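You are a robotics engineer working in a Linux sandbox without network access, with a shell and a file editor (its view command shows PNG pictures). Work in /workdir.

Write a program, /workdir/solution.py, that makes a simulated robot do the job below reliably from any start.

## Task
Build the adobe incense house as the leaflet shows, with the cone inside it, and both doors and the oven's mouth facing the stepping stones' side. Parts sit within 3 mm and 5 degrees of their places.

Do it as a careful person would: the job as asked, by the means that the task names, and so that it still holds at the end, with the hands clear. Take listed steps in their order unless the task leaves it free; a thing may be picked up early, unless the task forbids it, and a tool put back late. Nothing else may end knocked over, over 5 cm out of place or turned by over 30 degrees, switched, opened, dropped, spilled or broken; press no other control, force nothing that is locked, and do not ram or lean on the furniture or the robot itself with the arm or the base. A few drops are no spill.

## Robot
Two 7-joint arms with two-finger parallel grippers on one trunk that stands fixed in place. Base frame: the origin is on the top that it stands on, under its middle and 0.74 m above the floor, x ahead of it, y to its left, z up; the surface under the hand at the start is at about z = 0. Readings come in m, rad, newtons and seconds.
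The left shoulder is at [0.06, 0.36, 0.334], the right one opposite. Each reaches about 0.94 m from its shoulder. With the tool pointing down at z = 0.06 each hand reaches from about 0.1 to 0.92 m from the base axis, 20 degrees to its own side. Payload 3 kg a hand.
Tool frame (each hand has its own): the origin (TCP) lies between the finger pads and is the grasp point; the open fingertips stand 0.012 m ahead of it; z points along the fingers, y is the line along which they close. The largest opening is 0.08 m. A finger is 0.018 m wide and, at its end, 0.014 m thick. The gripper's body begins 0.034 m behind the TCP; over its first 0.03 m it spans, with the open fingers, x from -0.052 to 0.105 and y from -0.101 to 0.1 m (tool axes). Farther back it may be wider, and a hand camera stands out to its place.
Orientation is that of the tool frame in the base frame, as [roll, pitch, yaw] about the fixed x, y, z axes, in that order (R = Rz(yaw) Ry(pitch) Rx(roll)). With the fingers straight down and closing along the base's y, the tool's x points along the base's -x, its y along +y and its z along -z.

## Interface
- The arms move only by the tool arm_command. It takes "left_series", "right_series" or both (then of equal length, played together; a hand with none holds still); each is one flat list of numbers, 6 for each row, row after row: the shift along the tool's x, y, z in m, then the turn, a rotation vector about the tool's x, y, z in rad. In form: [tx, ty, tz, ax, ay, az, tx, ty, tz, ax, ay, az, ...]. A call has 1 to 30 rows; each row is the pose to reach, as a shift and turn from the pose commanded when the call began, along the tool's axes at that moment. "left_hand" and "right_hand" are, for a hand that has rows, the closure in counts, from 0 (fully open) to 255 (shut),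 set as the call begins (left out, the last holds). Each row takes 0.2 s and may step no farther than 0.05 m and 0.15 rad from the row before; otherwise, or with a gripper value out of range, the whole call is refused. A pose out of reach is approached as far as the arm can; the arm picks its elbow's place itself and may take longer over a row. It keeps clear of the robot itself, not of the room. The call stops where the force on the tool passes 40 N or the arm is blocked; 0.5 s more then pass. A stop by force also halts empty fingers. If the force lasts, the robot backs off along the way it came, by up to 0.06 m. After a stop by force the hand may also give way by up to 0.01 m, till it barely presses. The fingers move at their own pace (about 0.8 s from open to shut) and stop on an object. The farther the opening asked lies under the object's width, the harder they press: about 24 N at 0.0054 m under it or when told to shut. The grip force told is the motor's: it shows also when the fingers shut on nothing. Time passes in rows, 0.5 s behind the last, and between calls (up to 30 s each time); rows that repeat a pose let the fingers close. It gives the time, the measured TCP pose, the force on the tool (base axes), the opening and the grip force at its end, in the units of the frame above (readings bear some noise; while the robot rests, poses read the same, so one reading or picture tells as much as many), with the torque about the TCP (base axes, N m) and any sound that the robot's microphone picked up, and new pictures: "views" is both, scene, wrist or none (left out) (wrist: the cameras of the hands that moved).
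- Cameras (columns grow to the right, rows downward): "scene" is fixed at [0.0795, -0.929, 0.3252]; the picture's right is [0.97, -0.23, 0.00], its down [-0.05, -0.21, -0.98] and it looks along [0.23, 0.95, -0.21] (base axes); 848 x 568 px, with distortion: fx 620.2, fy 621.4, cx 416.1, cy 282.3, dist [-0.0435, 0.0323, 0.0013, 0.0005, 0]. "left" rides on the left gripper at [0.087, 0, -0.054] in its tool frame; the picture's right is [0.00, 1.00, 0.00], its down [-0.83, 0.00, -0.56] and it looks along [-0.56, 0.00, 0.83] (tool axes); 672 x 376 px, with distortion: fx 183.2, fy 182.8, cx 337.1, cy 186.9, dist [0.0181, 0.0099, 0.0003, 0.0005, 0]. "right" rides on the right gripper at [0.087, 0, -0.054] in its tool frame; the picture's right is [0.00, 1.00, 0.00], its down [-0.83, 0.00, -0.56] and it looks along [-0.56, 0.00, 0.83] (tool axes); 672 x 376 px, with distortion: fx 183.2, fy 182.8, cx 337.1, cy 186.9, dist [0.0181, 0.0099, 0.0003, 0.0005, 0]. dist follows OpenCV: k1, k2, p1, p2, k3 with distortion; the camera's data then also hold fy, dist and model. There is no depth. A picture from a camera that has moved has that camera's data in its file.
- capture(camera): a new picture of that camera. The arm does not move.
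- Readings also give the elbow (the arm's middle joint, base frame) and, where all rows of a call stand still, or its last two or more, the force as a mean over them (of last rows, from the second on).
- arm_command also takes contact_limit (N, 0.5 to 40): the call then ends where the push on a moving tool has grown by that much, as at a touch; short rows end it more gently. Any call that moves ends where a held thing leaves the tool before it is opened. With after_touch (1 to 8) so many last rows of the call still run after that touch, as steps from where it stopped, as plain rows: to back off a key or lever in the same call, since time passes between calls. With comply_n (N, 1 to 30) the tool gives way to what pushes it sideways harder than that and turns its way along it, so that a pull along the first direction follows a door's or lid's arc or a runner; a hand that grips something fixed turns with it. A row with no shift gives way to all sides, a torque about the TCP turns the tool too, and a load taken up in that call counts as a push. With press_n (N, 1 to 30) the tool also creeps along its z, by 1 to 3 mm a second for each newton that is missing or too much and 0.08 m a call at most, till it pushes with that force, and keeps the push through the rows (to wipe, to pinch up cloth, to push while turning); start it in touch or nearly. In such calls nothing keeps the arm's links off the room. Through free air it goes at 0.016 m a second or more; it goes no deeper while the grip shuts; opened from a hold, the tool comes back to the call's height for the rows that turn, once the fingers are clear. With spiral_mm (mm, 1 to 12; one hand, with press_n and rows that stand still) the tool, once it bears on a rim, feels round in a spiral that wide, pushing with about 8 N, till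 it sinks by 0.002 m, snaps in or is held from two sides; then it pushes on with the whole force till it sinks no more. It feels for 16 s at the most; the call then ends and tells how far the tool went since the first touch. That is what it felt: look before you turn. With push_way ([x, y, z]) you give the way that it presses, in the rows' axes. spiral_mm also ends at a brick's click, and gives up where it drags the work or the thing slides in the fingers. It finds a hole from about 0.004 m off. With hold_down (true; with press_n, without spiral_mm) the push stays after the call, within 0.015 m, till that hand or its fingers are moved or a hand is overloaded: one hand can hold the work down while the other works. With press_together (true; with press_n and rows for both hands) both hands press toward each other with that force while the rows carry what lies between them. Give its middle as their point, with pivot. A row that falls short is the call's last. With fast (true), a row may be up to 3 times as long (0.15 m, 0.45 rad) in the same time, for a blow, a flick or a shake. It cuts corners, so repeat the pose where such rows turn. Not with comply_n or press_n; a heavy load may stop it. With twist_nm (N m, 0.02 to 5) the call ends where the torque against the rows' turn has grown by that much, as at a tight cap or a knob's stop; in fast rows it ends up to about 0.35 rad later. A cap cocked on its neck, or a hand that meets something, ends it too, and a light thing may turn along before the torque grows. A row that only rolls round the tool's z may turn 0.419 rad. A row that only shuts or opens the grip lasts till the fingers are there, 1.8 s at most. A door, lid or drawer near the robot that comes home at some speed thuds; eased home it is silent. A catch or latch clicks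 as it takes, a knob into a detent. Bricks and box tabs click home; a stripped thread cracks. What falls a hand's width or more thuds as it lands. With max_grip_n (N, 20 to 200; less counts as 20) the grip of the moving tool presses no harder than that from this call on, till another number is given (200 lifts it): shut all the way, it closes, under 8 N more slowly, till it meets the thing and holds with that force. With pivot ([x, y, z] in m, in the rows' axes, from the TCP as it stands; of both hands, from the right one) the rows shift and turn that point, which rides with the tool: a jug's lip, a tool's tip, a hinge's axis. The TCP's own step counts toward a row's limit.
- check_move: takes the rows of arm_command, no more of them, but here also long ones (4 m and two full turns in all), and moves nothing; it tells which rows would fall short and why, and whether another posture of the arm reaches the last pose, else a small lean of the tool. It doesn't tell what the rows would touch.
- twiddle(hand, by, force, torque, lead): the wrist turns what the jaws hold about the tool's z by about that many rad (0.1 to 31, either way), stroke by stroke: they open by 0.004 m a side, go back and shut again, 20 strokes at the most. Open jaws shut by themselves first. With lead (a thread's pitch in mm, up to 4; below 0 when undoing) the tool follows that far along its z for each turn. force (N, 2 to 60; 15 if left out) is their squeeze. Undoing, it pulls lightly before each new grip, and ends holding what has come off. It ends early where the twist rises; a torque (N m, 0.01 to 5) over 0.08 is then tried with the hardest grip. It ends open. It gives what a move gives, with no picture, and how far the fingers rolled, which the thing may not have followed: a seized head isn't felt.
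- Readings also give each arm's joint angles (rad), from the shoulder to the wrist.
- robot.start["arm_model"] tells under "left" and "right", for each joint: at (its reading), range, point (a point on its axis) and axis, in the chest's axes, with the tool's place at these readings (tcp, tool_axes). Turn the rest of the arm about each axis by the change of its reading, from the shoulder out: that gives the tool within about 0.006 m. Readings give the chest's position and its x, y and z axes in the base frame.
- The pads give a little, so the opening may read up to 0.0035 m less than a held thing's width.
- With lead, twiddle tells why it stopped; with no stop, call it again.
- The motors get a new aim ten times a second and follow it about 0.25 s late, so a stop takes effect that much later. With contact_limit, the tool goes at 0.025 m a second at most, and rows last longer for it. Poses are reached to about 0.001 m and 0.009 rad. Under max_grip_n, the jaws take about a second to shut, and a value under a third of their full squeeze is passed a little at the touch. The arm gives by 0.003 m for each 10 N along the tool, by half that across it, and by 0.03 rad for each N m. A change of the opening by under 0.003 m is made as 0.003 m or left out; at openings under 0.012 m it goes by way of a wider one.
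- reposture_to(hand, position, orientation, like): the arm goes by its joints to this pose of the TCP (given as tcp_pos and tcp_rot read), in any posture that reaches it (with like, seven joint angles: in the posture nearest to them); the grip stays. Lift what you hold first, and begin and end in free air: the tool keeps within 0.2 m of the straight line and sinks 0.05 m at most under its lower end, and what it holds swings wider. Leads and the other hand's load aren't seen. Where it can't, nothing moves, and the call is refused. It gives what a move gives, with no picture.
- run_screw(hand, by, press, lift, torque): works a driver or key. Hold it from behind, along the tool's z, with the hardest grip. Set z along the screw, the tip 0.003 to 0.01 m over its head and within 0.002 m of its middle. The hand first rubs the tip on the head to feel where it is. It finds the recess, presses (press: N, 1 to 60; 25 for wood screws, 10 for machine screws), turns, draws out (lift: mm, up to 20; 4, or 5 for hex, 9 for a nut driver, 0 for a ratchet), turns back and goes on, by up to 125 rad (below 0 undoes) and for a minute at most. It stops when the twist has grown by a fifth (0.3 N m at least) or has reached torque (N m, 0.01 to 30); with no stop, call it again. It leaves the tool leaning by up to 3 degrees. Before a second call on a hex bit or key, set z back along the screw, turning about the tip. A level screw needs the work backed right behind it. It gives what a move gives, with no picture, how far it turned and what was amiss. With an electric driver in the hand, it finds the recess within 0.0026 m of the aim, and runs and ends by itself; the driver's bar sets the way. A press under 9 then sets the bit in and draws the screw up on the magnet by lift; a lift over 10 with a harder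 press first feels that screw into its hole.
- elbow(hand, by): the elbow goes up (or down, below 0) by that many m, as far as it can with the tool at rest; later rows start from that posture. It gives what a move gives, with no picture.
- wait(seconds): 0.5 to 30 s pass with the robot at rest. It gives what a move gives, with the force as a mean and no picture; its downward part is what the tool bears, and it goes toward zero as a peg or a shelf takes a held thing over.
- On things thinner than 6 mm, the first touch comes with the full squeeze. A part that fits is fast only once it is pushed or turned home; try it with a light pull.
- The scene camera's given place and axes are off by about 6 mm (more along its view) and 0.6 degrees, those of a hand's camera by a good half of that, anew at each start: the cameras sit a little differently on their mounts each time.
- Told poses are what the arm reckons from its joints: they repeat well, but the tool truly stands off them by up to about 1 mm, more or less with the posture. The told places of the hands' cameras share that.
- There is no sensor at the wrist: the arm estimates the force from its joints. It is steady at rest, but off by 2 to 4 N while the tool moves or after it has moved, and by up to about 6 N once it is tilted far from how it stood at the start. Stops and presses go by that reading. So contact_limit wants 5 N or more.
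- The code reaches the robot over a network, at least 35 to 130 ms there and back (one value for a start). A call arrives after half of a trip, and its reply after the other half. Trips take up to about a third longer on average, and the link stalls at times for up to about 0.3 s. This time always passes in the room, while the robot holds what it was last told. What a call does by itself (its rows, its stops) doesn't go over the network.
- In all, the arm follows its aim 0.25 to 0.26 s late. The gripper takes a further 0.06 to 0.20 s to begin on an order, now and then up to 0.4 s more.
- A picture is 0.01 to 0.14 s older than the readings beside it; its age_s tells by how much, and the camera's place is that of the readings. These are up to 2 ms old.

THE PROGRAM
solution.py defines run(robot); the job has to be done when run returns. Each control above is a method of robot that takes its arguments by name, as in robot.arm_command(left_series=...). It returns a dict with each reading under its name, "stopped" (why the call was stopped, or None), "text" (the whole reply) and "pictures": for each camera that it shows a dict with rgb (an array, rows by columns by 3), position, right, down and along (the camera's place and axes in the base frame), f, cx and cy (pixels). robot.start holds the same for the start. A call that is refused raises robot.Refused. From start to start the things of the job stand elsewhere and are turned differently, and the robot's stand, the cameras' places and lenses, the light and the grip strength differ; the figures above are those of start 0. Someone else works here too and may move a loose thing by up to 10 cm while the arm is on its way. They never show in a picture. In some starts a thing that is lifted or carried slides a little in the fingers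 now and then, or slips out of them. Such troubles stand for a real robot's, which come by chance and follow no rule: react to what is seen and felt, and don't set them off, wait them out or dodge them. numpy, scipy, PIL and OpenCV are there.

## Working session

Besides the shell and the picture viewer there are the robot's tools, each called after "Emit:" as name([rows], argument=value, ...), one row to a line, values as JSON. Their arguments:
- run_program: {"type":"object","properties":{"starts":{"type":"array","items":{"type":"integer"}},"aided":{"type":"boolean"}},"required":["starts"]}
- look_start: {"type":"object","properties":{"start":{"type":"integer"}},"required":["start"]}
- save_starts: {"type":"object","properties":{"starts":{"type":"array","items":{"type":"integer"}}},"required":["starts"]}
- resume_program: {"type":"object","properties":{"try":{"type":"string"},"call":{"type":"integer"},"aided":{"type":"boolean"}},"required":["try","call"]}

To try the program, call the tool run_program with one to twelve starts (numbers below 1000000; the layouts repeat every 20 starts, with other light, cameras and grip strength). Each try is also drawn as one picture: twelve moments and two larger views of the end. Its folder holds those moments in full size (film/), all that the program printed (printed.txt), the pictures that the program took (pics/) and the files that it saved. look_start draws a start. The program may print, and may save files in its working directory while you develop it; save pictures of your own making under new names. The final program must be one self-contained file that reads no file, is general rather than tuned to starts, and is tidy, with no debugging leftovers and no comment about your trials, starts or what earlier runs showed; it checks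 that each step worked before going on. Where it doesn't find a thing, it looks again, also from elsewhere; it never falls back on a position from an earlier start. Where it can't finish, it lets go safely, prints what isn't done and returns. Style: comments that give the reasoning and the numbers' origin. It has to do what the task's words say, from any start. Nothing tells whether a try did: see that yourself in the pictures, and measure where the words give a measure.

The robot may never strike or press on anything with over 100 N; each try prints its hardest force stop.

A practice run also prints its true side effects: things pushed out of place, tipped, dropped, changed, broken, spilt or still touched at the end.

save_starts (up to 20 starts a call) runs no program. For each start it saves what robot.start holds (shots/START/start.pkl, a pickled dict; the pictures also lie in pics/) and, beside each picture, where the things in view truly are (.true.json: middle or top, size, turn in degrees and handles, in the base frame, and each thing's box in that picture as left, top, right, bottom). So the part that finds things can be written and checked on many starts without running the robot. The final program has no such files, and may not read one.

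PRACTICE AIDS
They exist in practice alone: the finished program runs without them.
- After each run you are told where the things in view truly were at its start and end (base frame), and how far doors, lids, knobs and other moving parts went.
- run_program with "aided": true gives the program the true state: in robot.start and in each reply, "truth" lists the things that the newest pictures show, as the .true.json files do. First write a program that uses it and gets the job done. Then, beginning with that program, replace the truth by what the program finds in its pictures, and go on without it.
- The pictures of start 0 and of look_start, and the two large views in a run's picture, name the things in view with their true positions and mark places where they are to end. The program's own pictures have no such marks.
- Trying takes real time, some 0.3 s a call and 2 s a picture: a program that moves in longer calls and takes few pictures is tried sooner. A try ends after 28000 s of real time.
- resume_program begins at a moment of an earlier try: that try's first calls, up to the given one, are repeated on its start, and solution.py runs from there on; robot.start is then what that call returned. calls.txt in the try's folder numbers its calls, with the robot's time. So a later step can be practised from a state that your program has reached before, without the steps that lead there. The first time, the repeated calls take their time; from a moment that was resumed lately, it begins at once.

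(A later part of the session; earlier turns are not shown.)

```bash
cd /workdir && sed -n 300,540p src/i_job.py; cat dev/hook.py
```

```text
        if arm.feel(target(), 5 * MM):
            raise Trouble(f"the hand met something on its way down to the {part.name}")
        world.measure(views + [arm.look()], part, with_heading)
        arm.trim(target())
        # Closing centres the part between the pads; the rest of the offset stays.
        off = (inverse(arm.tool) @ part.at @ grasp.tool)[:3, 3] * (1, 0, 1)
        arm.grip(0)
        print("   grip", part.name, arm.opening, arm.reply[arm.hand + "_grip_force"], arm.reply[arm.hand + "_wrist_force"])  # DEV
        part.in_doubt = True
        # The pads give by up to 3.5 mm.
        if not -4.5 * MM < arm.opening - grasp.width < 2 * MM:
            raise Trouble(f"the fingers closed to {arm.opening / MM:.1f} mm on the {part.name}")
        self.load = load = Load(part, arm, grasp, pose(off) @ inverse(grasp.tool), arm.look(), world.apart_from([part]))
        part.base, part.views, part.in_doubt = None, [], False
        self.along_fingers &= not grasp.turning
        arm.go(arm.stance + part.lift * RISE, step=4 * MM)
        arm.go(grasp.lifted_clear(arm.stance, part.moved(load.at)), step=20 * MM)
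        self.along_fingers = False

    # ---- Setting a part down

    def carry(self, goals):
        """Bring the load over the easiest of some goals; gives its pose there, or None if none is in reach."""
        load, arm = self.load, self.load.arm
        placing = Placing(goals, Obstacles(self.world.apart_from([load.part])))
        options = list(placing.options(arm, load.part, load.grasp, inverse(load.at)))
        attempts = Attempts([cost + abs(place[3] - arm.stance[3]) / np.pi for cost, _, place in options], 12)
        for attempt in attempts:
            _, goal, place = options[attempt]
            way = self.find_way(arm, over_place(load.part.moved(load.at), place, self.world), [place])
            if way:
                arm.go(*way)
                return goal
            attempts.shun([arm] * len(options), [option[2] for option in options])
        return None

    def line_up(self, seat=None):
        """Measure how the load lies in the hand, and where its seat is; gives the view and the load's change."""
        load, world = self.load, self.world
        view = load.arm.look()
        change = load.track(view, world.apart_from([load.part]))
        if seat and load.part.at[2, 3] > world.goal(seat)[2, 3] + seat.depth:
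            world.measure_house(view)
            world.measure_guides(view, seat)
        elif seat:
            # Lower down, the load may be pushing the guides aside.
            world.measure_house(view, world.guides(seat))
        return view, change

    def bring_over(self, seat):
        """Carry the load over its seat; gives the turn with which it goes in, or None if it cannot be set in from this hold."""
        for _ in range(3):
            goal = self.carry(self.world.goals(seat))
            if goal is None:
                break
            turn = inverse(self.world.goal(seat)) @ goal
            if np.allclose(self.line_up(seat)[1], np.eye(4)):
                return turn
        return None

    def seat_load(self, seat, turn):
        """Lower the load into its seat, and where it catches on the rim, raise it and try a little aside."""
        load, arm, world = self.load, self.load.arm, self.world

        def over_seat(height):
            aside = apply(flat_pose(0, 0, arm.stance[3]), (*nudge, 0)) * MM + world.plinth.at[:3, 1] * give_way
            return load.stance_for(pose(aside + (0, 0, height)) @ world.goal(seat) @ turn)

        # A short wall goes down between the long ones, which topple if they are pushed 2 mm at the foot.
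        # Higher up they only lean, so it stops twice to see that, and gives way.
        between_walls = seat.kind == "short wall"
        stops, nudges = ([30 * MM, 10 * MM], NUDGES[1:6]) if between_walls else ([], NUDGES[1:])
        nudge, give_way, upright, caught = NUDGES[0], 0.0, None, False
        height = seat.depth + 4 * MM
        arm.go(raised(over_seat(height), arm.stance[2]))
        if arm.feel(over_seat(height), 5 * MM):
            raise Trouble(f"the {seat.name} met something above its place")
        while nudges or not caught:
            view, change = self.line_up(seat)
            if caught:
                # The rim has tipped up the side that caught on it, if the part has swivelled at all.
                side = np.sign(change[0, 2]) * (abs(change[0, 2]) > 1.5 * DEG)
                nudge = nudges.pop(np.argmin([rank - 4 * side * along for rank, (along, _) in enumerate(nudges)]))
            if between_walls:
                spread = world.wall_spread(view)
                upright = spread if upright is None else upright
                lean = spread - upright
                print("     lean", lean * 1000)  # DEV
                if lean.max() > 1 * MM:
                    give_way += (1, -1)[lean.argmax()] * (lean.max() * (height + 2 * MM) / (60 * MM) + 0.4 * MM)
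            arm.trim(over_seat(height))
            aim = next((stop for stop in stops if stop < height - 5 * MM), -1.5 * MM)
            arm.feel(over_seat(aim), 2.5 * MM if aim > 0 else 1 * MM)
            left = arm.stance[2] - over_seat(0)[2]
            print(f"   lowered {seat.name}: {left / MM:.1f} mm left", nudge, f"{give_way / MM:.1f}")  # DEV
            if left < 1.5 * MM:
                return
            caught = left > aim + 3 * MM
            height = left + 3 * MM if caught else aim
            if caught:
                arm.go(over_seat(height), step=2 * MM)
        load.trusted = False
        raise Trouble(f"the {seat.name} does not go in")

    def let_go(self, at, base, lift):
        """Open the fingers, which lets the part settle to the pose `at`, and rise."""
        load, arm, part = self.load, self.load.arm, self.load.part
        part.at, part.level, part.base, part.lift = at, at[2, 3], base, lift
        arm.grip(load.grasp.loose)
        self.load = None
        arm.go(raised(arm.stance, arm.stance[2] + 40 * MM, load.grasp.turning), step=5 * MM)

    def set_aside(self):
        """Set the load on open table, to be taken anew."""
        load, arm, part, world = self.load, self.load.arm, self.load.part, self.world
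        goal = self.carry(world.free_spots(part))
        if goal is None:
            raise Trouble(f"there is no free spot for the {part.name}")
        if not world.is_bare([self.line_up()[0]], part, apply(goal, part.shape.centre)):
            raise Trouble(f"something is on the spot meant for the {part.name}")
        arm.feel(load.stance_for(lifted(goal, 12 * MM)), 5 * MM)
        self.line_up()
        # A part that has slid in the fingers unseen touches down early.
        arm.feel(load.stance_for(lifted(goal, -3 * MM)), 1 * MM)
        if arm.stance[2] - load.stance_for(goal)[2] > 12 * MM:
            raise Trouble(f"the {part.name} met something above the table")
        held = arm.tool @ load.at
        if load.grasp.turning or not load.trusted:
            part.in_doubt = True
            self.let_go(held, None, FREE_LIFT)
        else:
            self.let_go(flat_pose(*held[:2, 3], yaw_of(held)), None, FREE_LIFT)
            part.heading_known &= part.name != "oven"
            part.views = [arm.look()]
            world.measure(part.views, part, part.name not in SEEM_ROUND)
        self.go_home(arm)
        if part.in_doubt:
            self.find_strays()

    def check_seat(self, view, seat, part):
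        """Take the part as seated if the view shows it so; otherwise it stays loose, to be set in anew."""
        world = self.world
        world.measure_house(view, [part])
        # A part that went all the way down lies within its seat's play, which is large only along a beam.
        shifts = np.array([2 if part.name == "beam" else 0.7, 0.7, 0.3]) * MM
        turns = np.array([1, 1, 0 if part.name in SEEM_ROUND else 2]) * DEG
        fit([view], [freedom := Freedom([part], part.at @ pose(part.shape.centre), shifts, turns)], world.apart_from([part]))
        record("seated", view, world, [freedom])  # DEV
        distance, angle = world.misfit(seat, part)
        print(f"   seated {seat.name}: {distance / MM:.1f} mm {angle / DEG:.1f} deg", show(inverse(world.plinth.at @ seat.at) @ part.at))  # DEV
        if freedom.support < 0.5:
            part.in_doubt = True
            raise Trouble(f"the {seat.name} is not seen in its place")
        # The task allows 3 mm and 5 degrees; the first tries leave a margin for the measurement's error.
        if max(distance / (3 * MM), angle / (5 * DEG)) < (0.75 if self.refits[seat] < 2 else 1):
            world.seated[seat.name] = part
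        else:
            self.refits[seat] += 1
            print(f"The {seat.name} sits {distance / MM:.1f} mm and {angle / DEG:.0f} degrees off; setting it in anew.")

    # ---- The leaflet's steps

    def advance(self, seat):
        """Take a part and set it in the seat, or else aside."""
        if not self.load:
            self.fetch(seat)
        load, arm, part = self.load, self.load.arm, self.load.part
        ready = part.name == seat.kind and part.heading_known and load.trusted and load.grasp.exact
        turn = self.bring_over(seat) if ready else None
        if turn is None:
            return self.set_aside()
        self.seat_load(seat, turn)
        held = arm.tool @ load.at
        self.let_go(flat_pose(*held[:2, 3], yaw_of(held), self.world.goal(seat)[2, 3]), self.world.plinth, seat.depth + 5 * MM)
        self.check_seat(arm.look(), seat, part)
        self.go_home(arm)

    def withdraw(self, arm):
        """Back out of wherever the hand is and go home, with the load if it is still there."""
        load = self.load_of(arm)
        if load and arm.opening < load.grasp.width - 4.5 * MM:
            print(f"The {load.part.name} has slipped out of the fingers.")
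            load.part.at, load.part.found, load.part.in_doubt = arm.tool @ load.at, False, True
            self.load = load = None
        if np.linalg.norm(arm.stance[:3] - arm.home[:3]) > 0.02:
            arm.setbacks.append(arm.stance)
            if not load and arm.reply[arm.hand + "_grip_force"] > 5:
                arm.grip(min(arm.opening + 8 * MM, FULL_OPENING))
            if arm.stance[2] < 0.17:
                low = arm.stance + FREE_LIFT * RISE
                arm.go(low, raised(low, max(0.11, low[2] + 0.02), self.along_fingers), step=8 * MM)
            self.along_fingers = False
            self.go_home(arm)

    def open_seats(self):
        return [seat for seat in SEATS if seat.name not in self.world.seated]

    def build(self):
        self.park_at_start()
        self.first_survey()
        patience, troubled = dict.fromkeys(SEATS, 24), False
        while self.open_seats() and patience[self.open_seats()[0]] > 0:
            seat = self.open_seats()[0]
            patience[seat] -= 1
            print("==", seat.name, max(arm.reply["time_s"] for arm in self.arms))  # DEV
            try:
                if troubled:
                    for arm in self.arms:
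                        self.withdraw(arm)
                    self.survey()
                    self.find_strays()
                troubled = False
                self.advance(self.open_seats()[0])
            except Trouble as trouble:
                print(f"Looking again: {trouble}.")
                patience[seat] -= 2
                troubled = True

    def leave(self):
        """Put down what is still held, and take the hands away."""
        for _ in range(4):
            try:
                for arm in self.arms:
                    self.withdraw(arm)
                if self.load:
                    self.set_aside()
                return
            except Trouble as trouble:
                print(f"While clearing away: {trouble}.")


def run(robot):
    builder = Builder(robot)
    try:
        builder.build()
    except Trouble as trouble:
        print(f"Giving up: {trouble}.")
    builder.leave()
    missing = [seat.name for seat in builder.open_seats()]
    print("Not done: " + ", ".join(missing) + "." if missing else "The house is built.")


# ---------------- development only
import os, pickle, time, traceback, builtins, re
np.set_printoptions(precision=1, suppress=True, linewidth=200, floatmode="fixed", sign=" ")
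RECORDS = []
def show(a):
    a = np.asarray(a)
    v = np.r_[a[:3, 3] * 1000, Rotation.from_matrix(a[:3, :3]).as_rotvec() / DEG] if a.ndim == 2 else np.r_[a[:3] * 1000, a[3:] / DEG]
    return "[" + " ".join(f"{x:.1f}" for x in v) + "]"
def show_check(hand, rows, reply):
    t = reply[hand + " hand would fall short"]; m = re.search(r"\(row (\d+): ([^;]*); ([^;]*)", t)
    print("   check:", hand, f"{m.group(1)}/{len(rows)}", show(rows[int(m.group(1)) - 1]), m.group(2), m.group(3)) if m else print("   check:", t)
def record(tag, view, world, freedoms):
    print("    ", tag, f"#{view.number}" if view is not None else "", *[f"| {f.things[0].name} {f.seen:.0f} {f.support:.2f} {show(f.total)}" for f in freedoms])
    if view is not None:
        RECORDS.append((tag, view.number, [(i.name, i.at.copy(), None if i.base is None else i.base.name) for i in world.items if i.found], [[i.name for i in f.things] for f in freedoms]))
LOG = []
def print(*a):
    LOG.append(" ".join(str(x) for x in a))
VIEWS = []
_view_init = View.__init__
def _init(self, reply, hand, mount):
    _view_init(self, reply, hand, mount)
    self.number = len(VIEWS)
    r = dict(reply); p = dict(r["pictures"][hand]); p["rgb"] = cv2.imencode(".png", p["rgb"])[1]; r["pictures"] = {hand: p}
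    VIEWS.append((hand, r))
View.__init__ = _init
_Builder_init = Builder.__init__
def _binit(self, robot):
    _Builder_init(self, robot); globals()["B"] = self
Builder.__init__ = _binit
CALLS = []
class Spy:
    def __init__(self, robot): self._r = robot
    def __getattr__(self, name):
        f = getattr(self._r, name)
        if name in ("start", "Refused"): return f
        def g(**k):
            r = f(**k); CALLS.append((name, len(LOG), k, {a: b for a, b in r.items() if a != "pictures"}))
            if r.get("stopped") or any("sound" in a or "heard" in a for a in r): print("      call", len(CALLS), name, r.get("stopped"), [(a, r[a]) for a in r if "sound" in a or "heard" in a])
            return r
        return g
_run = run
def run(robot):
    t0 = time.time()
    try:
        _run(Spy(robot))
    except Exception:
        print("CRASH " + traceback.format_exc())
    finally:
        pickle.dump((VIEWS, RECORDS, {a.hand: (a.mount.told, a.mount.error) for a in B.arms}), open("rec.pkl", "wb"))
        pickle.dump(CALLS, open("calls.pkl", "wb"))
        open("log.txt", "w").write("\n".join(LOG) + "\n")
        builtins.print("real", round(time.time() - t0), "cpu", round(time.process_time()), "seated", len(B.world.seated), "troubles", [l[15:] for l in LOG if l.startswith("Looking again")][:6], [l[:80] for l in LOG if l.startswith(("Not done", "CRASH"))])
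```

```bash
cd /workdir && ls dev runs | head -300 | tr '\n' ' '; echo; cat dev/dr.py dev/t42.py dev/x7.py dev/rl.py dev/plan_dry.py
```

```text
dev: ba.py cache.pkl col.pkl col.py col2.py dl.py dr.py e1.py e2.py e3.py e4.py e5.py err.py hook.py layouts.pkl mkcache.py pfit.pkl plan_dry.py pshapes.py res.py res2.py rl.py sfit.py slide.py sp.py src_v1 src_v2 src_v3 t1.py t10.py t11.py t12.py t13.py t14.py t15.py t16.py t17.py t18.py t19.py t2.py t20.py t21.py t22.py t23.py t24.py t3.py t30.py t31.py t32.py t33.py t34.py t35.py t4.py t40.py t41.py t42.py t43.py t44.py t5.py t6.py t7.py t8.py t9.py tl.py vlib.py x1.py x2.py x3.py x4.py x5.py x6.py x7.py xarm.py xlib.py xlib2.py  runs: 002_start3 003_start3 004_start0 005_start1 006_start1 007_start13 007_start14 007_start2 007_start7 008_start0 008_start10 008_start4 009_start21 009_start23 009_start25 009_start26 009_start28 009_start29 009_start31 009_start32 009_start35 009_start36 009_start37 009_start38 010_start1 011_start0 011_start1 012_start0 012_start1 012_start2 012_start4 012_start5 012_start6 013_start5 014_start5 015_start1 015_start3 015_start4 015_start5 015_start7 015_start8 016_start5 017_start2 018_start2 019_start2 020_start40 020_start42 020_start49 020_start50 020_start53 020_start59 021_start61 021_start63 021_start64 021_start66 021_start67 021_start68 
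exec(open('/workdir/dev/rl.py').read())
NAME={v[0]:k for k,v in KIND.items()}
def drops(pat='021_*'):
    out=[]
    for f in sorted(glob.glob(f'/workdir/runs/{pat}/drops.pkl')):
        run=f.split('/')[-2]; r=Rec(run); C=pickle.load(open(f.replace('drops','calls'),'rb')); caps=[c for c in C if c[0]=='capture']
        for d in pickle.load(open(f,'rb')):
            T={}
            for n in d['survey']+d['high']:
                t=caps[n][3]['truth']; t=t if isinstance(t,list) else t['things']
                for x in t: T[(x['name'],tuple(np.round(np.array(x['centre'])/0.004)))]=x
            d['all']=list(T.values())
            m=[t for t in d['all'] if t['name']==NAME[d['kind']] and all(np.linalg.norm(apply(at,SHAPES[k].centre)-t['centre'])>0.004 for k,at in d['known'] if k==d['kind'])]
            d['truth']=min(m,key=lambda t:np.linalg.norm(t['centre']-d['point'])) if m else None
            d['run']=run; d['rec']=r; out.append(d)
    return out
exec(open('/workdir/dev/dr.py').read())
D=drops(); ims=[]; which=os.environ.get('W','high'); out={}
for k in (map(int,sys.argv[2:]) if sys.argv[2:] else range(len(D))):
    d=D[k]; t=d['truth']
    if not t or not d[which] or (sys.argv[1]!='a' and k%2!=int(sys.argv[1])): continue
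    vs=[d['rec'].view(n) for n in d[which]]; t0=time.time(); others=[make(*x) for x in d['known']]
    part=make(d['kind'],pose((5,5,0))); ov=[Overview(v) for v in vs]
    e,s,T=recognise(ov,part,others,d['point'])
    print(k,d['kind'],f'ev {e:.0f} sup {s:.2f}',T and ((T.centre-t['centre'])*1000,round(tilt_of(T.at)/DEG),t['tilt']),f'{time.time()-t0:.0f}s',flush=True)
    if T: out[k]=T.at
pickle.dump(out,open(f'/tmp/rec_{which}_{sys.argv[1]}.pkl','wb'))

# data run: drop parts and take rings of views
def _run(robot):
    b = Builder(robot); w = b.world; b.park_at_start(); b.first_survey()
    seed = int(abs(robot.start["left_tcp_pos"][0]) * 1e4); rnd = np.random.default_rng(seed)
    NAME = {'door wall':'door wall','plain wall':'plain wall','short wall':'short wall','beam':'roof beam','roof':'flat roof','room':'upper room','chimney':'chimney pot','holder':'incense holder','cone':'incense cone','oven':'dome oven','cactus':'clay cactus'}
    kinds = list(rnd.permutation(list(NAME))); DROPS = []; t0 = time.time()
    def truths():
        T = {}
        for c in CALLS[::-1]:
            if c[0] != 'capture': continue
            t = c[3]['truth']; t = t if isinstance(t, list) else t['things']
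            for x in t: T.setdefault((x['name'], tuple(x['centre'])), x)
            if c[1] < mark: break
        return list(T.values())
    while kinds and time.time() - t0 < 1500:
        batch = []
        for kind in kinds[:3]:
            try:
                parts = w.loose(kind); plan = parts and plan_transfer(b.arms, parts, w.free_spots(parts[0])[:24], w)
                if not plan: continue
                b.take(*plan); arm, part = b.load.arm, b.load.part; b.line_up()
                end = stance(*np.clip(w.plinth.centre[:2] + rnd.normal(0, 0.08, 2), (0.2, -0.3), (0.4, 0.3)), 0.15, arm.stance[3], rnd.uniform(-25, 20) * DEG)
                way = b.find_way(arm, end)
                if way:
                    rows = steps_along(arm.stance, way, 0.04, 0.11); arm.play(rows[:rnd.integers(len(rows) // 3, len(rows))] or rows[:1]); b.line_up()
                drop = apply(arm.tool @ b.load.at, part.shape.centre)
                arm.grip(FULL_OPENING); b.load = None; part.found = False; b.go_home(arm); batch.append((part, drop)); print("DROP", kind, drop * 1000)
            except Trouble as t:
                print("trouble", t)
                for arm in b.arms: b.withdraw(arm)
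                if b.load: b.load.arm.grip(FULL_OPENING); b.load.part.found = False; b.load = None
        kinds = kinds[3:]; print("mark"); mark = len(LOG)
        views = []
        for arm in b.arms: views += b.sweep(arm, SURVEYS[0]); b.go_home(arm)
        T = truths(); known = [(i.name, i.at.copy()) for i in w.items if i.found]
        for part, drop in batch:
            m = [t for t in T if t['name'] == NAME[part.name] and all(np.linalg.norm(apply(at, SHAPES[k].centre) - t['centre']) > 0.004 for k, at in known if k == part.name)]
            if not m: print("NOT SEEN", part.name); continue
            t = min(m, key=lambda t: np.linalg.norm(t['centre'] - drop)); print("LIES", part.name, t['centre'], t['tilt'], t['yaw'])
            point = np.r_[np.array(t['centre'][:2]) + rnd.normal(0, 0.012, 2), 0.01]
            try:
                high = b.look_round(point); low = []
                if part.name in ('room', 'chimney', 'holder', 'oven', 'roof', 'cone'):
                    low = b.look_round(point, [(off, *p) for off in (0, -20, 20) for p in ((0.1, 0.105), (0.08, 0.135))], 0.078)
            except Trouble as tr:
                print("trouble", tr)
                for arm in b.arms: b.withdraw(arm)
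                continue
            DROPS.append(dict(kind=part.name, drop=drop, point=point, truth=t, all=truths(), known=known, survey=[v.number for v in views], high=[v.number for v in high], low=[v.number for v in low]))
            pickle.dump(DROPS, open("drops.pkl", "wb"))
exec(open('/workdir/dev/dl.py').read())
exec(open('/workdir/dev/hook.py').read().split('def record')[0])
class Rec:
    def __init__(s,d):
        s.VIEWS,s.R,M=pickle.load(open(glob.glob(f'/workdir/runs/{d}*/rec.pkl')[0],'rb')); s.M={}
        for h,(a,b) in M.items():
            m=Mount.__new__(Mount); m.told,m.error=a,b; s.M[h]=m
    def view(s,n):
        h,r=s.VIEWS[n]; r=dict(r); p=dict(r['pictures'][h]); p['rgb']=cv2.imdecode(p['rgb'],1); r['pictures']={h:p}
        v=View(r,h,s.M[h]); v.reply=r; return v
    def things(s,k): return [make(n,at.copy()) for n,at,b in s.R[k][2]]
    def find(s,tag): return [k for k,r in enumerate(s.R) if tag in r[0]]
    def pic(s,k,scale=2,crop=None,only=None):
        T=s.things(k); names=only or sum(s.R[k][3],[])
        return draw(s.view(s.R[k][1]),[t for t in T if t.name in names],[t for t in T if t.name not in names],scale,crop)

def dry(robot, T, arms, only=None):
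    w = World(); S = scene(T)
    for it in w.items:
        m = [t for t in S if t.name == it.name]
        if m: it.at = m[0].at; it.found = True; S.remove(m[0])
    w.is_bare = lambda views, part, at: at[1] > -0.27
    if only: return w
    def stage(parts, seat):
        goals = w.free_spots(parts[0]); p = plan_transfer(arms, parts, goals, w)
        if p:
            o = min(Placing(goals, Obstacles(w.apart_from([p[0]]))).options(p[1], p[0], p[2], p[2].tool), key=lambda o: o[0]); p[0].at = o[1]
        return p
    for seat in SEATS:
        parts = w.loose(seat.kind); t0 = time.time()
        if not parts: print("  missing", seat.kind); w.seated[seat.name] = make(seat.kind, w.goal(seat)); continue
        p = plan_transfer(arms, parts, w.goals(seat), w, True)
        if not p:
            print("  NO DIRECT PLAN", seat.name, round(time.time() - t0))
            p = stage(parts, seat)
            if not p: print("  NO PLAN AT ALL", seat.name, len(pick_options(arms, parts[0], Obstacles(w.apart_from(parts[:1])))))
            else:
                p = plan_transfer(arms, parts, w.goals(seat), w, True)
                if not p: print("  NO SECOND PLAN", seat.name)
        part = p[0] if p else parts[0]
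        part.at = w.goal(seat); part.base = w.plinth; w.seated[seat.name] = part
```

```bash
cd /workdir && cat dev/dl.py dev/sp.py dev/tl.py dev/err.py dev/t17.py; ls runs/020_start50 | head -30
```

```text
import os,glob,pickle,sys,json,time
for f in sorted(glob.glob('/workdir/src/*.py')): exec(compile(open(f).read(),f,'exec'))
np.set_printoptions(precision=1,suppress=True,linewidth=200,floatmode="fixed",sign=" ")
def vec(T): return np.r_[T[:3,3]*1000,Rotation.from_matrix(T[:3,:3]).as_rotvec()/DEG]
def draw(view,things,others=(),scale=2,crop=None,gain=1.2,edges=True):
    im=cv2.resize(np.clip(view.rgb[...,::-1]*float(gain),0,255).astype('uint8'),None,fx=scale,fy=scale,interpolation=cv2.INTER_CUBIC)
    allp=[]
    for t in things:
        o=visible_outline(view,t,[u for u in list(things)+list(others) if u is not t])
        if not len(o[0]): continue
        px=view.project(apply(t.at,o[0])); n,tg,w=measure_edges(view,t,o,2); allp.append(px)
        for p,q,ww in zip(px,tg,w):
            ok=ww>0 and np.linalg.norm(p-q)<1.3
            cv2.circle(im,tuple(int(round(v*16)) for v in (p+0.5)*scale-0.5),10 if scale<3 else 16,(0,255,0) if ok else (255,0,255),-1,cv2.LINE_AA,4)
    if crop:
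        c=np.vstack(allp) if allp else np.array([[336,188.]]); c=(c.min(0)+c.max(0))/2*scale
        im=cv2.getRectSubPix(im,crop,tuple(np.round(c)+0.5))
    return im
def sheet(ims,n,name='/workdir/pics/a.png'):
    ims=list(ims)+[np.zeros_like(ims[0])]*(-len(ims)%n)
    cv2.imwrite(name,np.vstack([np.hstack(ims[k:k+n]) for k in range(0,len(ims),n)]))
def truth_of(L):
    T={}
    for l in L:
        for t in l[2].get('truth',[]): T[(t['name'],tuple(t['centre']))]=t
    return list(T.values())
MS=np.r_[[5*MM]*3,[0.5*DEG]*3]; SS=np.r_[[0.3*MM]*3,[0.05*DEG]*3]
def calibrate_log(L,M=None,verbose=False):
    t=[t for t in truth_of(L) if 'plinth' in t['name']][0]
    M={h:Mount([r for _,hh,r in L if hh==h and h in r['pictures']][0],h) for h in SIDE}; out={}
    for h in SIDE:
        V=[View(r,hh,M[hh]) for tag,hh,r in L if tag in('calib','clay yard plinth') and hh==h and hh in r['pictures']]
        P=Thing('plinth',PLINTH,flat_pose(*t['centre'][:2],t['yaw']*DEG))
        fr=Freedom([P],P.at,(0.01,0.01,0.0007),(0.15*DEG,0.15*DEG,0.1)); fit(V,[fr],reaches=(16,12,8,6,4,3,2,2),mount_spread=MS)
        out[h]=(V,P,fr)
        if verbose: print(h,vec(M[h].error),fr.total*([1000]*3+[57.3]*3),fr.seen,round(fr.support,2))
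    return M,out
def ortho(v,T,o,ex,ey,ur,vr,res,grid=5,gain=1.3):
    us=np.arange(ur[0],ur[1],res); vs=np.arange(vr[1],vr[0],-res)
    u,w=np.meshgrid(us,vs); P=np.array(o)+u[...,None]*np.array(ex)+w[...,None]*np.array(ey)
    uv=v.project(apply(T,P*MM)).astype('f'); im=cv2.remap(np.ascontiguousarray(v.rgb[...,::-1]),uv[...,0],uv[...,1],cv2.INTER_CUBIC)
    im=np.clip(im*gain,0,255).astype('uint8'); ov=im.copy()
    for g in np.arange(np.ceil(ur[0]/grid),ur[1]/grid)*grid:
        x=int(round((g-ur[0])/res)); cv2.line(ov,(x,0),(x,im.shape[0]),(255,255,0) if g%10==0 else (128,128,128),1)
    for g in np.arange(np.ceil(vr[0]/grid),vr[1]/grid)*grid:
        y=int(round((vr[1]-g)/res)); cv2.line(ov,(0,y),(im.shape[1],y),(255,255,0) if g%10==0 else (128,128,128),1)
    im=cv2.addWeighted(im,0.75,ov,0.25,0)
    for g in np.arange(np.ceil(ur[0]/10),ur[1]/10)*10: cv2.putText(im,f'{g:.0f}',(int((g-ur[0])/res)+1,10),0,0.35,(0,255,255))
    for g in np.arange(np.ceil(vr[0]/10),vr[1]/10)*10: cv2.putText(im,f'{g:.0f}',(0,int((vr[1]-g)/res)-1),0,0.35,(0,255,255))
    return im
def tpose(t,z=0): return flat_pose(*t['centre'][:2],t['yaw']*DEG,z)
X_,Y_,Z_=np.eye(3)
def load(f,tags=None,calibrated=True):
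    C=pickle.load(open('/workdir/dev/cache.pkl','rb')); L=pickle.load(open(f,'rb'))
    M={h:Mount([r for _,hh,r in L if hh==h and h in r['pictures']][0],h) for h in SIDE}
    if calibrated:
        for h in M: M[h].error=C[f][0][h]
    V=[]
    for tag,h,r in L:
        if h in r['pictures'] and (tags is None or tag in tags):
            v=View(r,h,M[h]); v.tag=tag; V.append(v)
    return V,C[f][1]
LOGS=sorted(glob.glob('runs/00[789]_*/log.pkl'))
KIND={'clay yard plinth':('plinth',0,0),'door wall':('door wall',9,0),'plain wall':('plain wall',9,0),'short wall':('short wall',9,0),'roof beam':('beam',14,0),'flat roof':('roof',0,0),'upper room':('room',0,0),
'chimney pot':('chimney',0,0),'incense holder':('holder',0,0),'incense cone':('cone',0,0),'dome oven':('oven',0,0),'clay cactus':('cactus',0,0),'slotted drying block':('rack',0,0),'ribbed drying board':('board',0,90),
'extruder barrel':('barrel',0,0),'adobe house leaflet':('leaflet',0,90),'extruder leaflet':('leaflet',0,90)}
def scene(T):
    S=[]
    for t in T:
        if t['name'] in KIND:
            k,z,a=KIND[t['name']]; at=tpose(t,z*MM)@flat_pose(0,0,a*DEG)
            S.append(make(k,at@flat_pose(-0.0965,0) if k=='leaflet' else at))
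    return S
PLINTH=SHAPES['plinth']
exec(open('/workdir/dev/rl.py').read())
r=Rec(sys.argv[1]); ims=[]
crop=eval(os.environ.get('CROP','(520,440)')); sc=float(os.environ.get('SC',2))
for n in sys.argv[2:]:
    raw=n.endswith('r'); n=int(n.rstrip('r')); ks=[k for k,x in enumerate(r.R) if x[1]==n]
    if ks and not raw: ims.append(r.pic(ks[-1],sc,crop))
    else:
        im=draw(r.view(n),[],[],sc); c=eval(os.environ.get('AT','(336,250)'))
        ims.append(cv2.getRectSubPix(im,crop,(c[0]*sc,c[1]*sc)))
sheet(ims,min(len(ims),int(os.environ.get('COLS',3))))
import pickle,sys,glob,numpy as np
C=pickle.load(open(glob.glob(f'/workdir/runs/{sys.argv[1]}/calls.pkl')[0],'rb')); last={}
for i,c in enumerate(C):
    for t in c[3].get('truth',[]) if isinstance(c[3].get('truth'),list) else c[3].get('truth',{}).get('things',[]):
        if any(n in t['name'] for n in sys.argv[2:]):
            k=(t['name'],tuple(t['centre']),t['yaw'],t.get('tilt'))
            if k not in last: last[k]=1; print(i+1,'line',c[1],c[0],*k)
# estimate minus truth of the held part against the plinth, at each 'house' record; in the hand's heading frame (x along heading)
exec(open('/workdir/dev/dl.py').read())
NAME={v[0]:k for k,v in KIND.items()}
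rows=[]
for d in sys.argv[1:]:
  for f in sorted(glob.glob(f'/workdir/runs/{d}/calls.pkl')):
    C=pickle.load(open(f,'rb')); VIEWS,R,M=pickle.load(open(f.replace('calls','rec'),'rb'))
    caps=[c for c in C if c[0]=='capture']; seen=set()
    for tag,n,items,_ in R:
        h,r=VIEWS[n]
        if tag!='house' or r[h+'_grip_force']<5: continue
        T=caps[n][3]['truth']; T=T if isinstance(T,list) else T['things']
        tool=tool_pose(r,h); P=[a for k,a,b in items if k=='plinth'][0]
        k,at=min([(k,a) for k,a,b in items if b is None and k in HOLDS],key=lambda x:np.linalg.norm(apply(x[1],SHAPES[x[0]].centre)-tool[:3,3]))
        t=[t for t in T if t['name']==NAME[k]]; tp=[t for t in T if 'plinth' in t['name']]
        if not t or not tp: continue
        t=min(t,key=lambda t:np.linalg.norm(np.array(t['centre'])-tool[:3,3]))
        e=(apply(at,SHAPES[k].centre)-apply(P,(0,0,0.007)))-(np.array(t['centre'])-tp[0]['centre']); ep=apply(P,(0,0,0.007))-tp[0]['centre']
        s=stance_of(tool,0); Rm=flat_pose(0,0,-s[3])[:3,:3]
        key=(k,round(s[0],2),round(s[1],2))
        if key in seen and not os.environ.get('ALL'): continue
        seen.add(key)
        print(f.split('/')[-2],f'#{n:<4}{k:11}{h:6} pitch {s[4]/DEG:4.0f} err',Rm@e*1000,'plinth',Rm@ep*1000,f"tilt {tilt_of(at)/DEG:.0f}/{t['tilt']}")
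exec(open('/workdir/dev/dl.py').read())
exec(open('/workdir/dev/hook.py').read().split('def record')[0])
exec(open('/workdir/dev/plan_dry.py').read())
class R:
    class Refused(Exception): pass
    def check_move(s,**k): return {}
LAY=pickle.load(open('dev/layouts.pkl','rb'))
for st in map(int,sys.argv[1:]):
    r=R(); r.start=pickle.load(open(f'shots/{st}/start.pkl','rb')); arms=[Arm(r,h) for h in SIDE]
    for a in arms:
        t=tool_at(a.home); a.reply=dict(a.reply); a.reply[a.hand+'_tcp_pos']=t[:3,3]; a.reply[a.hand+'_tcp_rot']=Rotation.from_matrix(t[:3,:3]).as_euler('xyz')
    print('==',st); t0=time.time(); dry(r,LAY[st],arms); print(round(time.time()-t0),'s',flush=True)
calls.pkl
calls.txt
film
film.png
log.txt
pics
printed.txt
rec.pkl
solution.py
```

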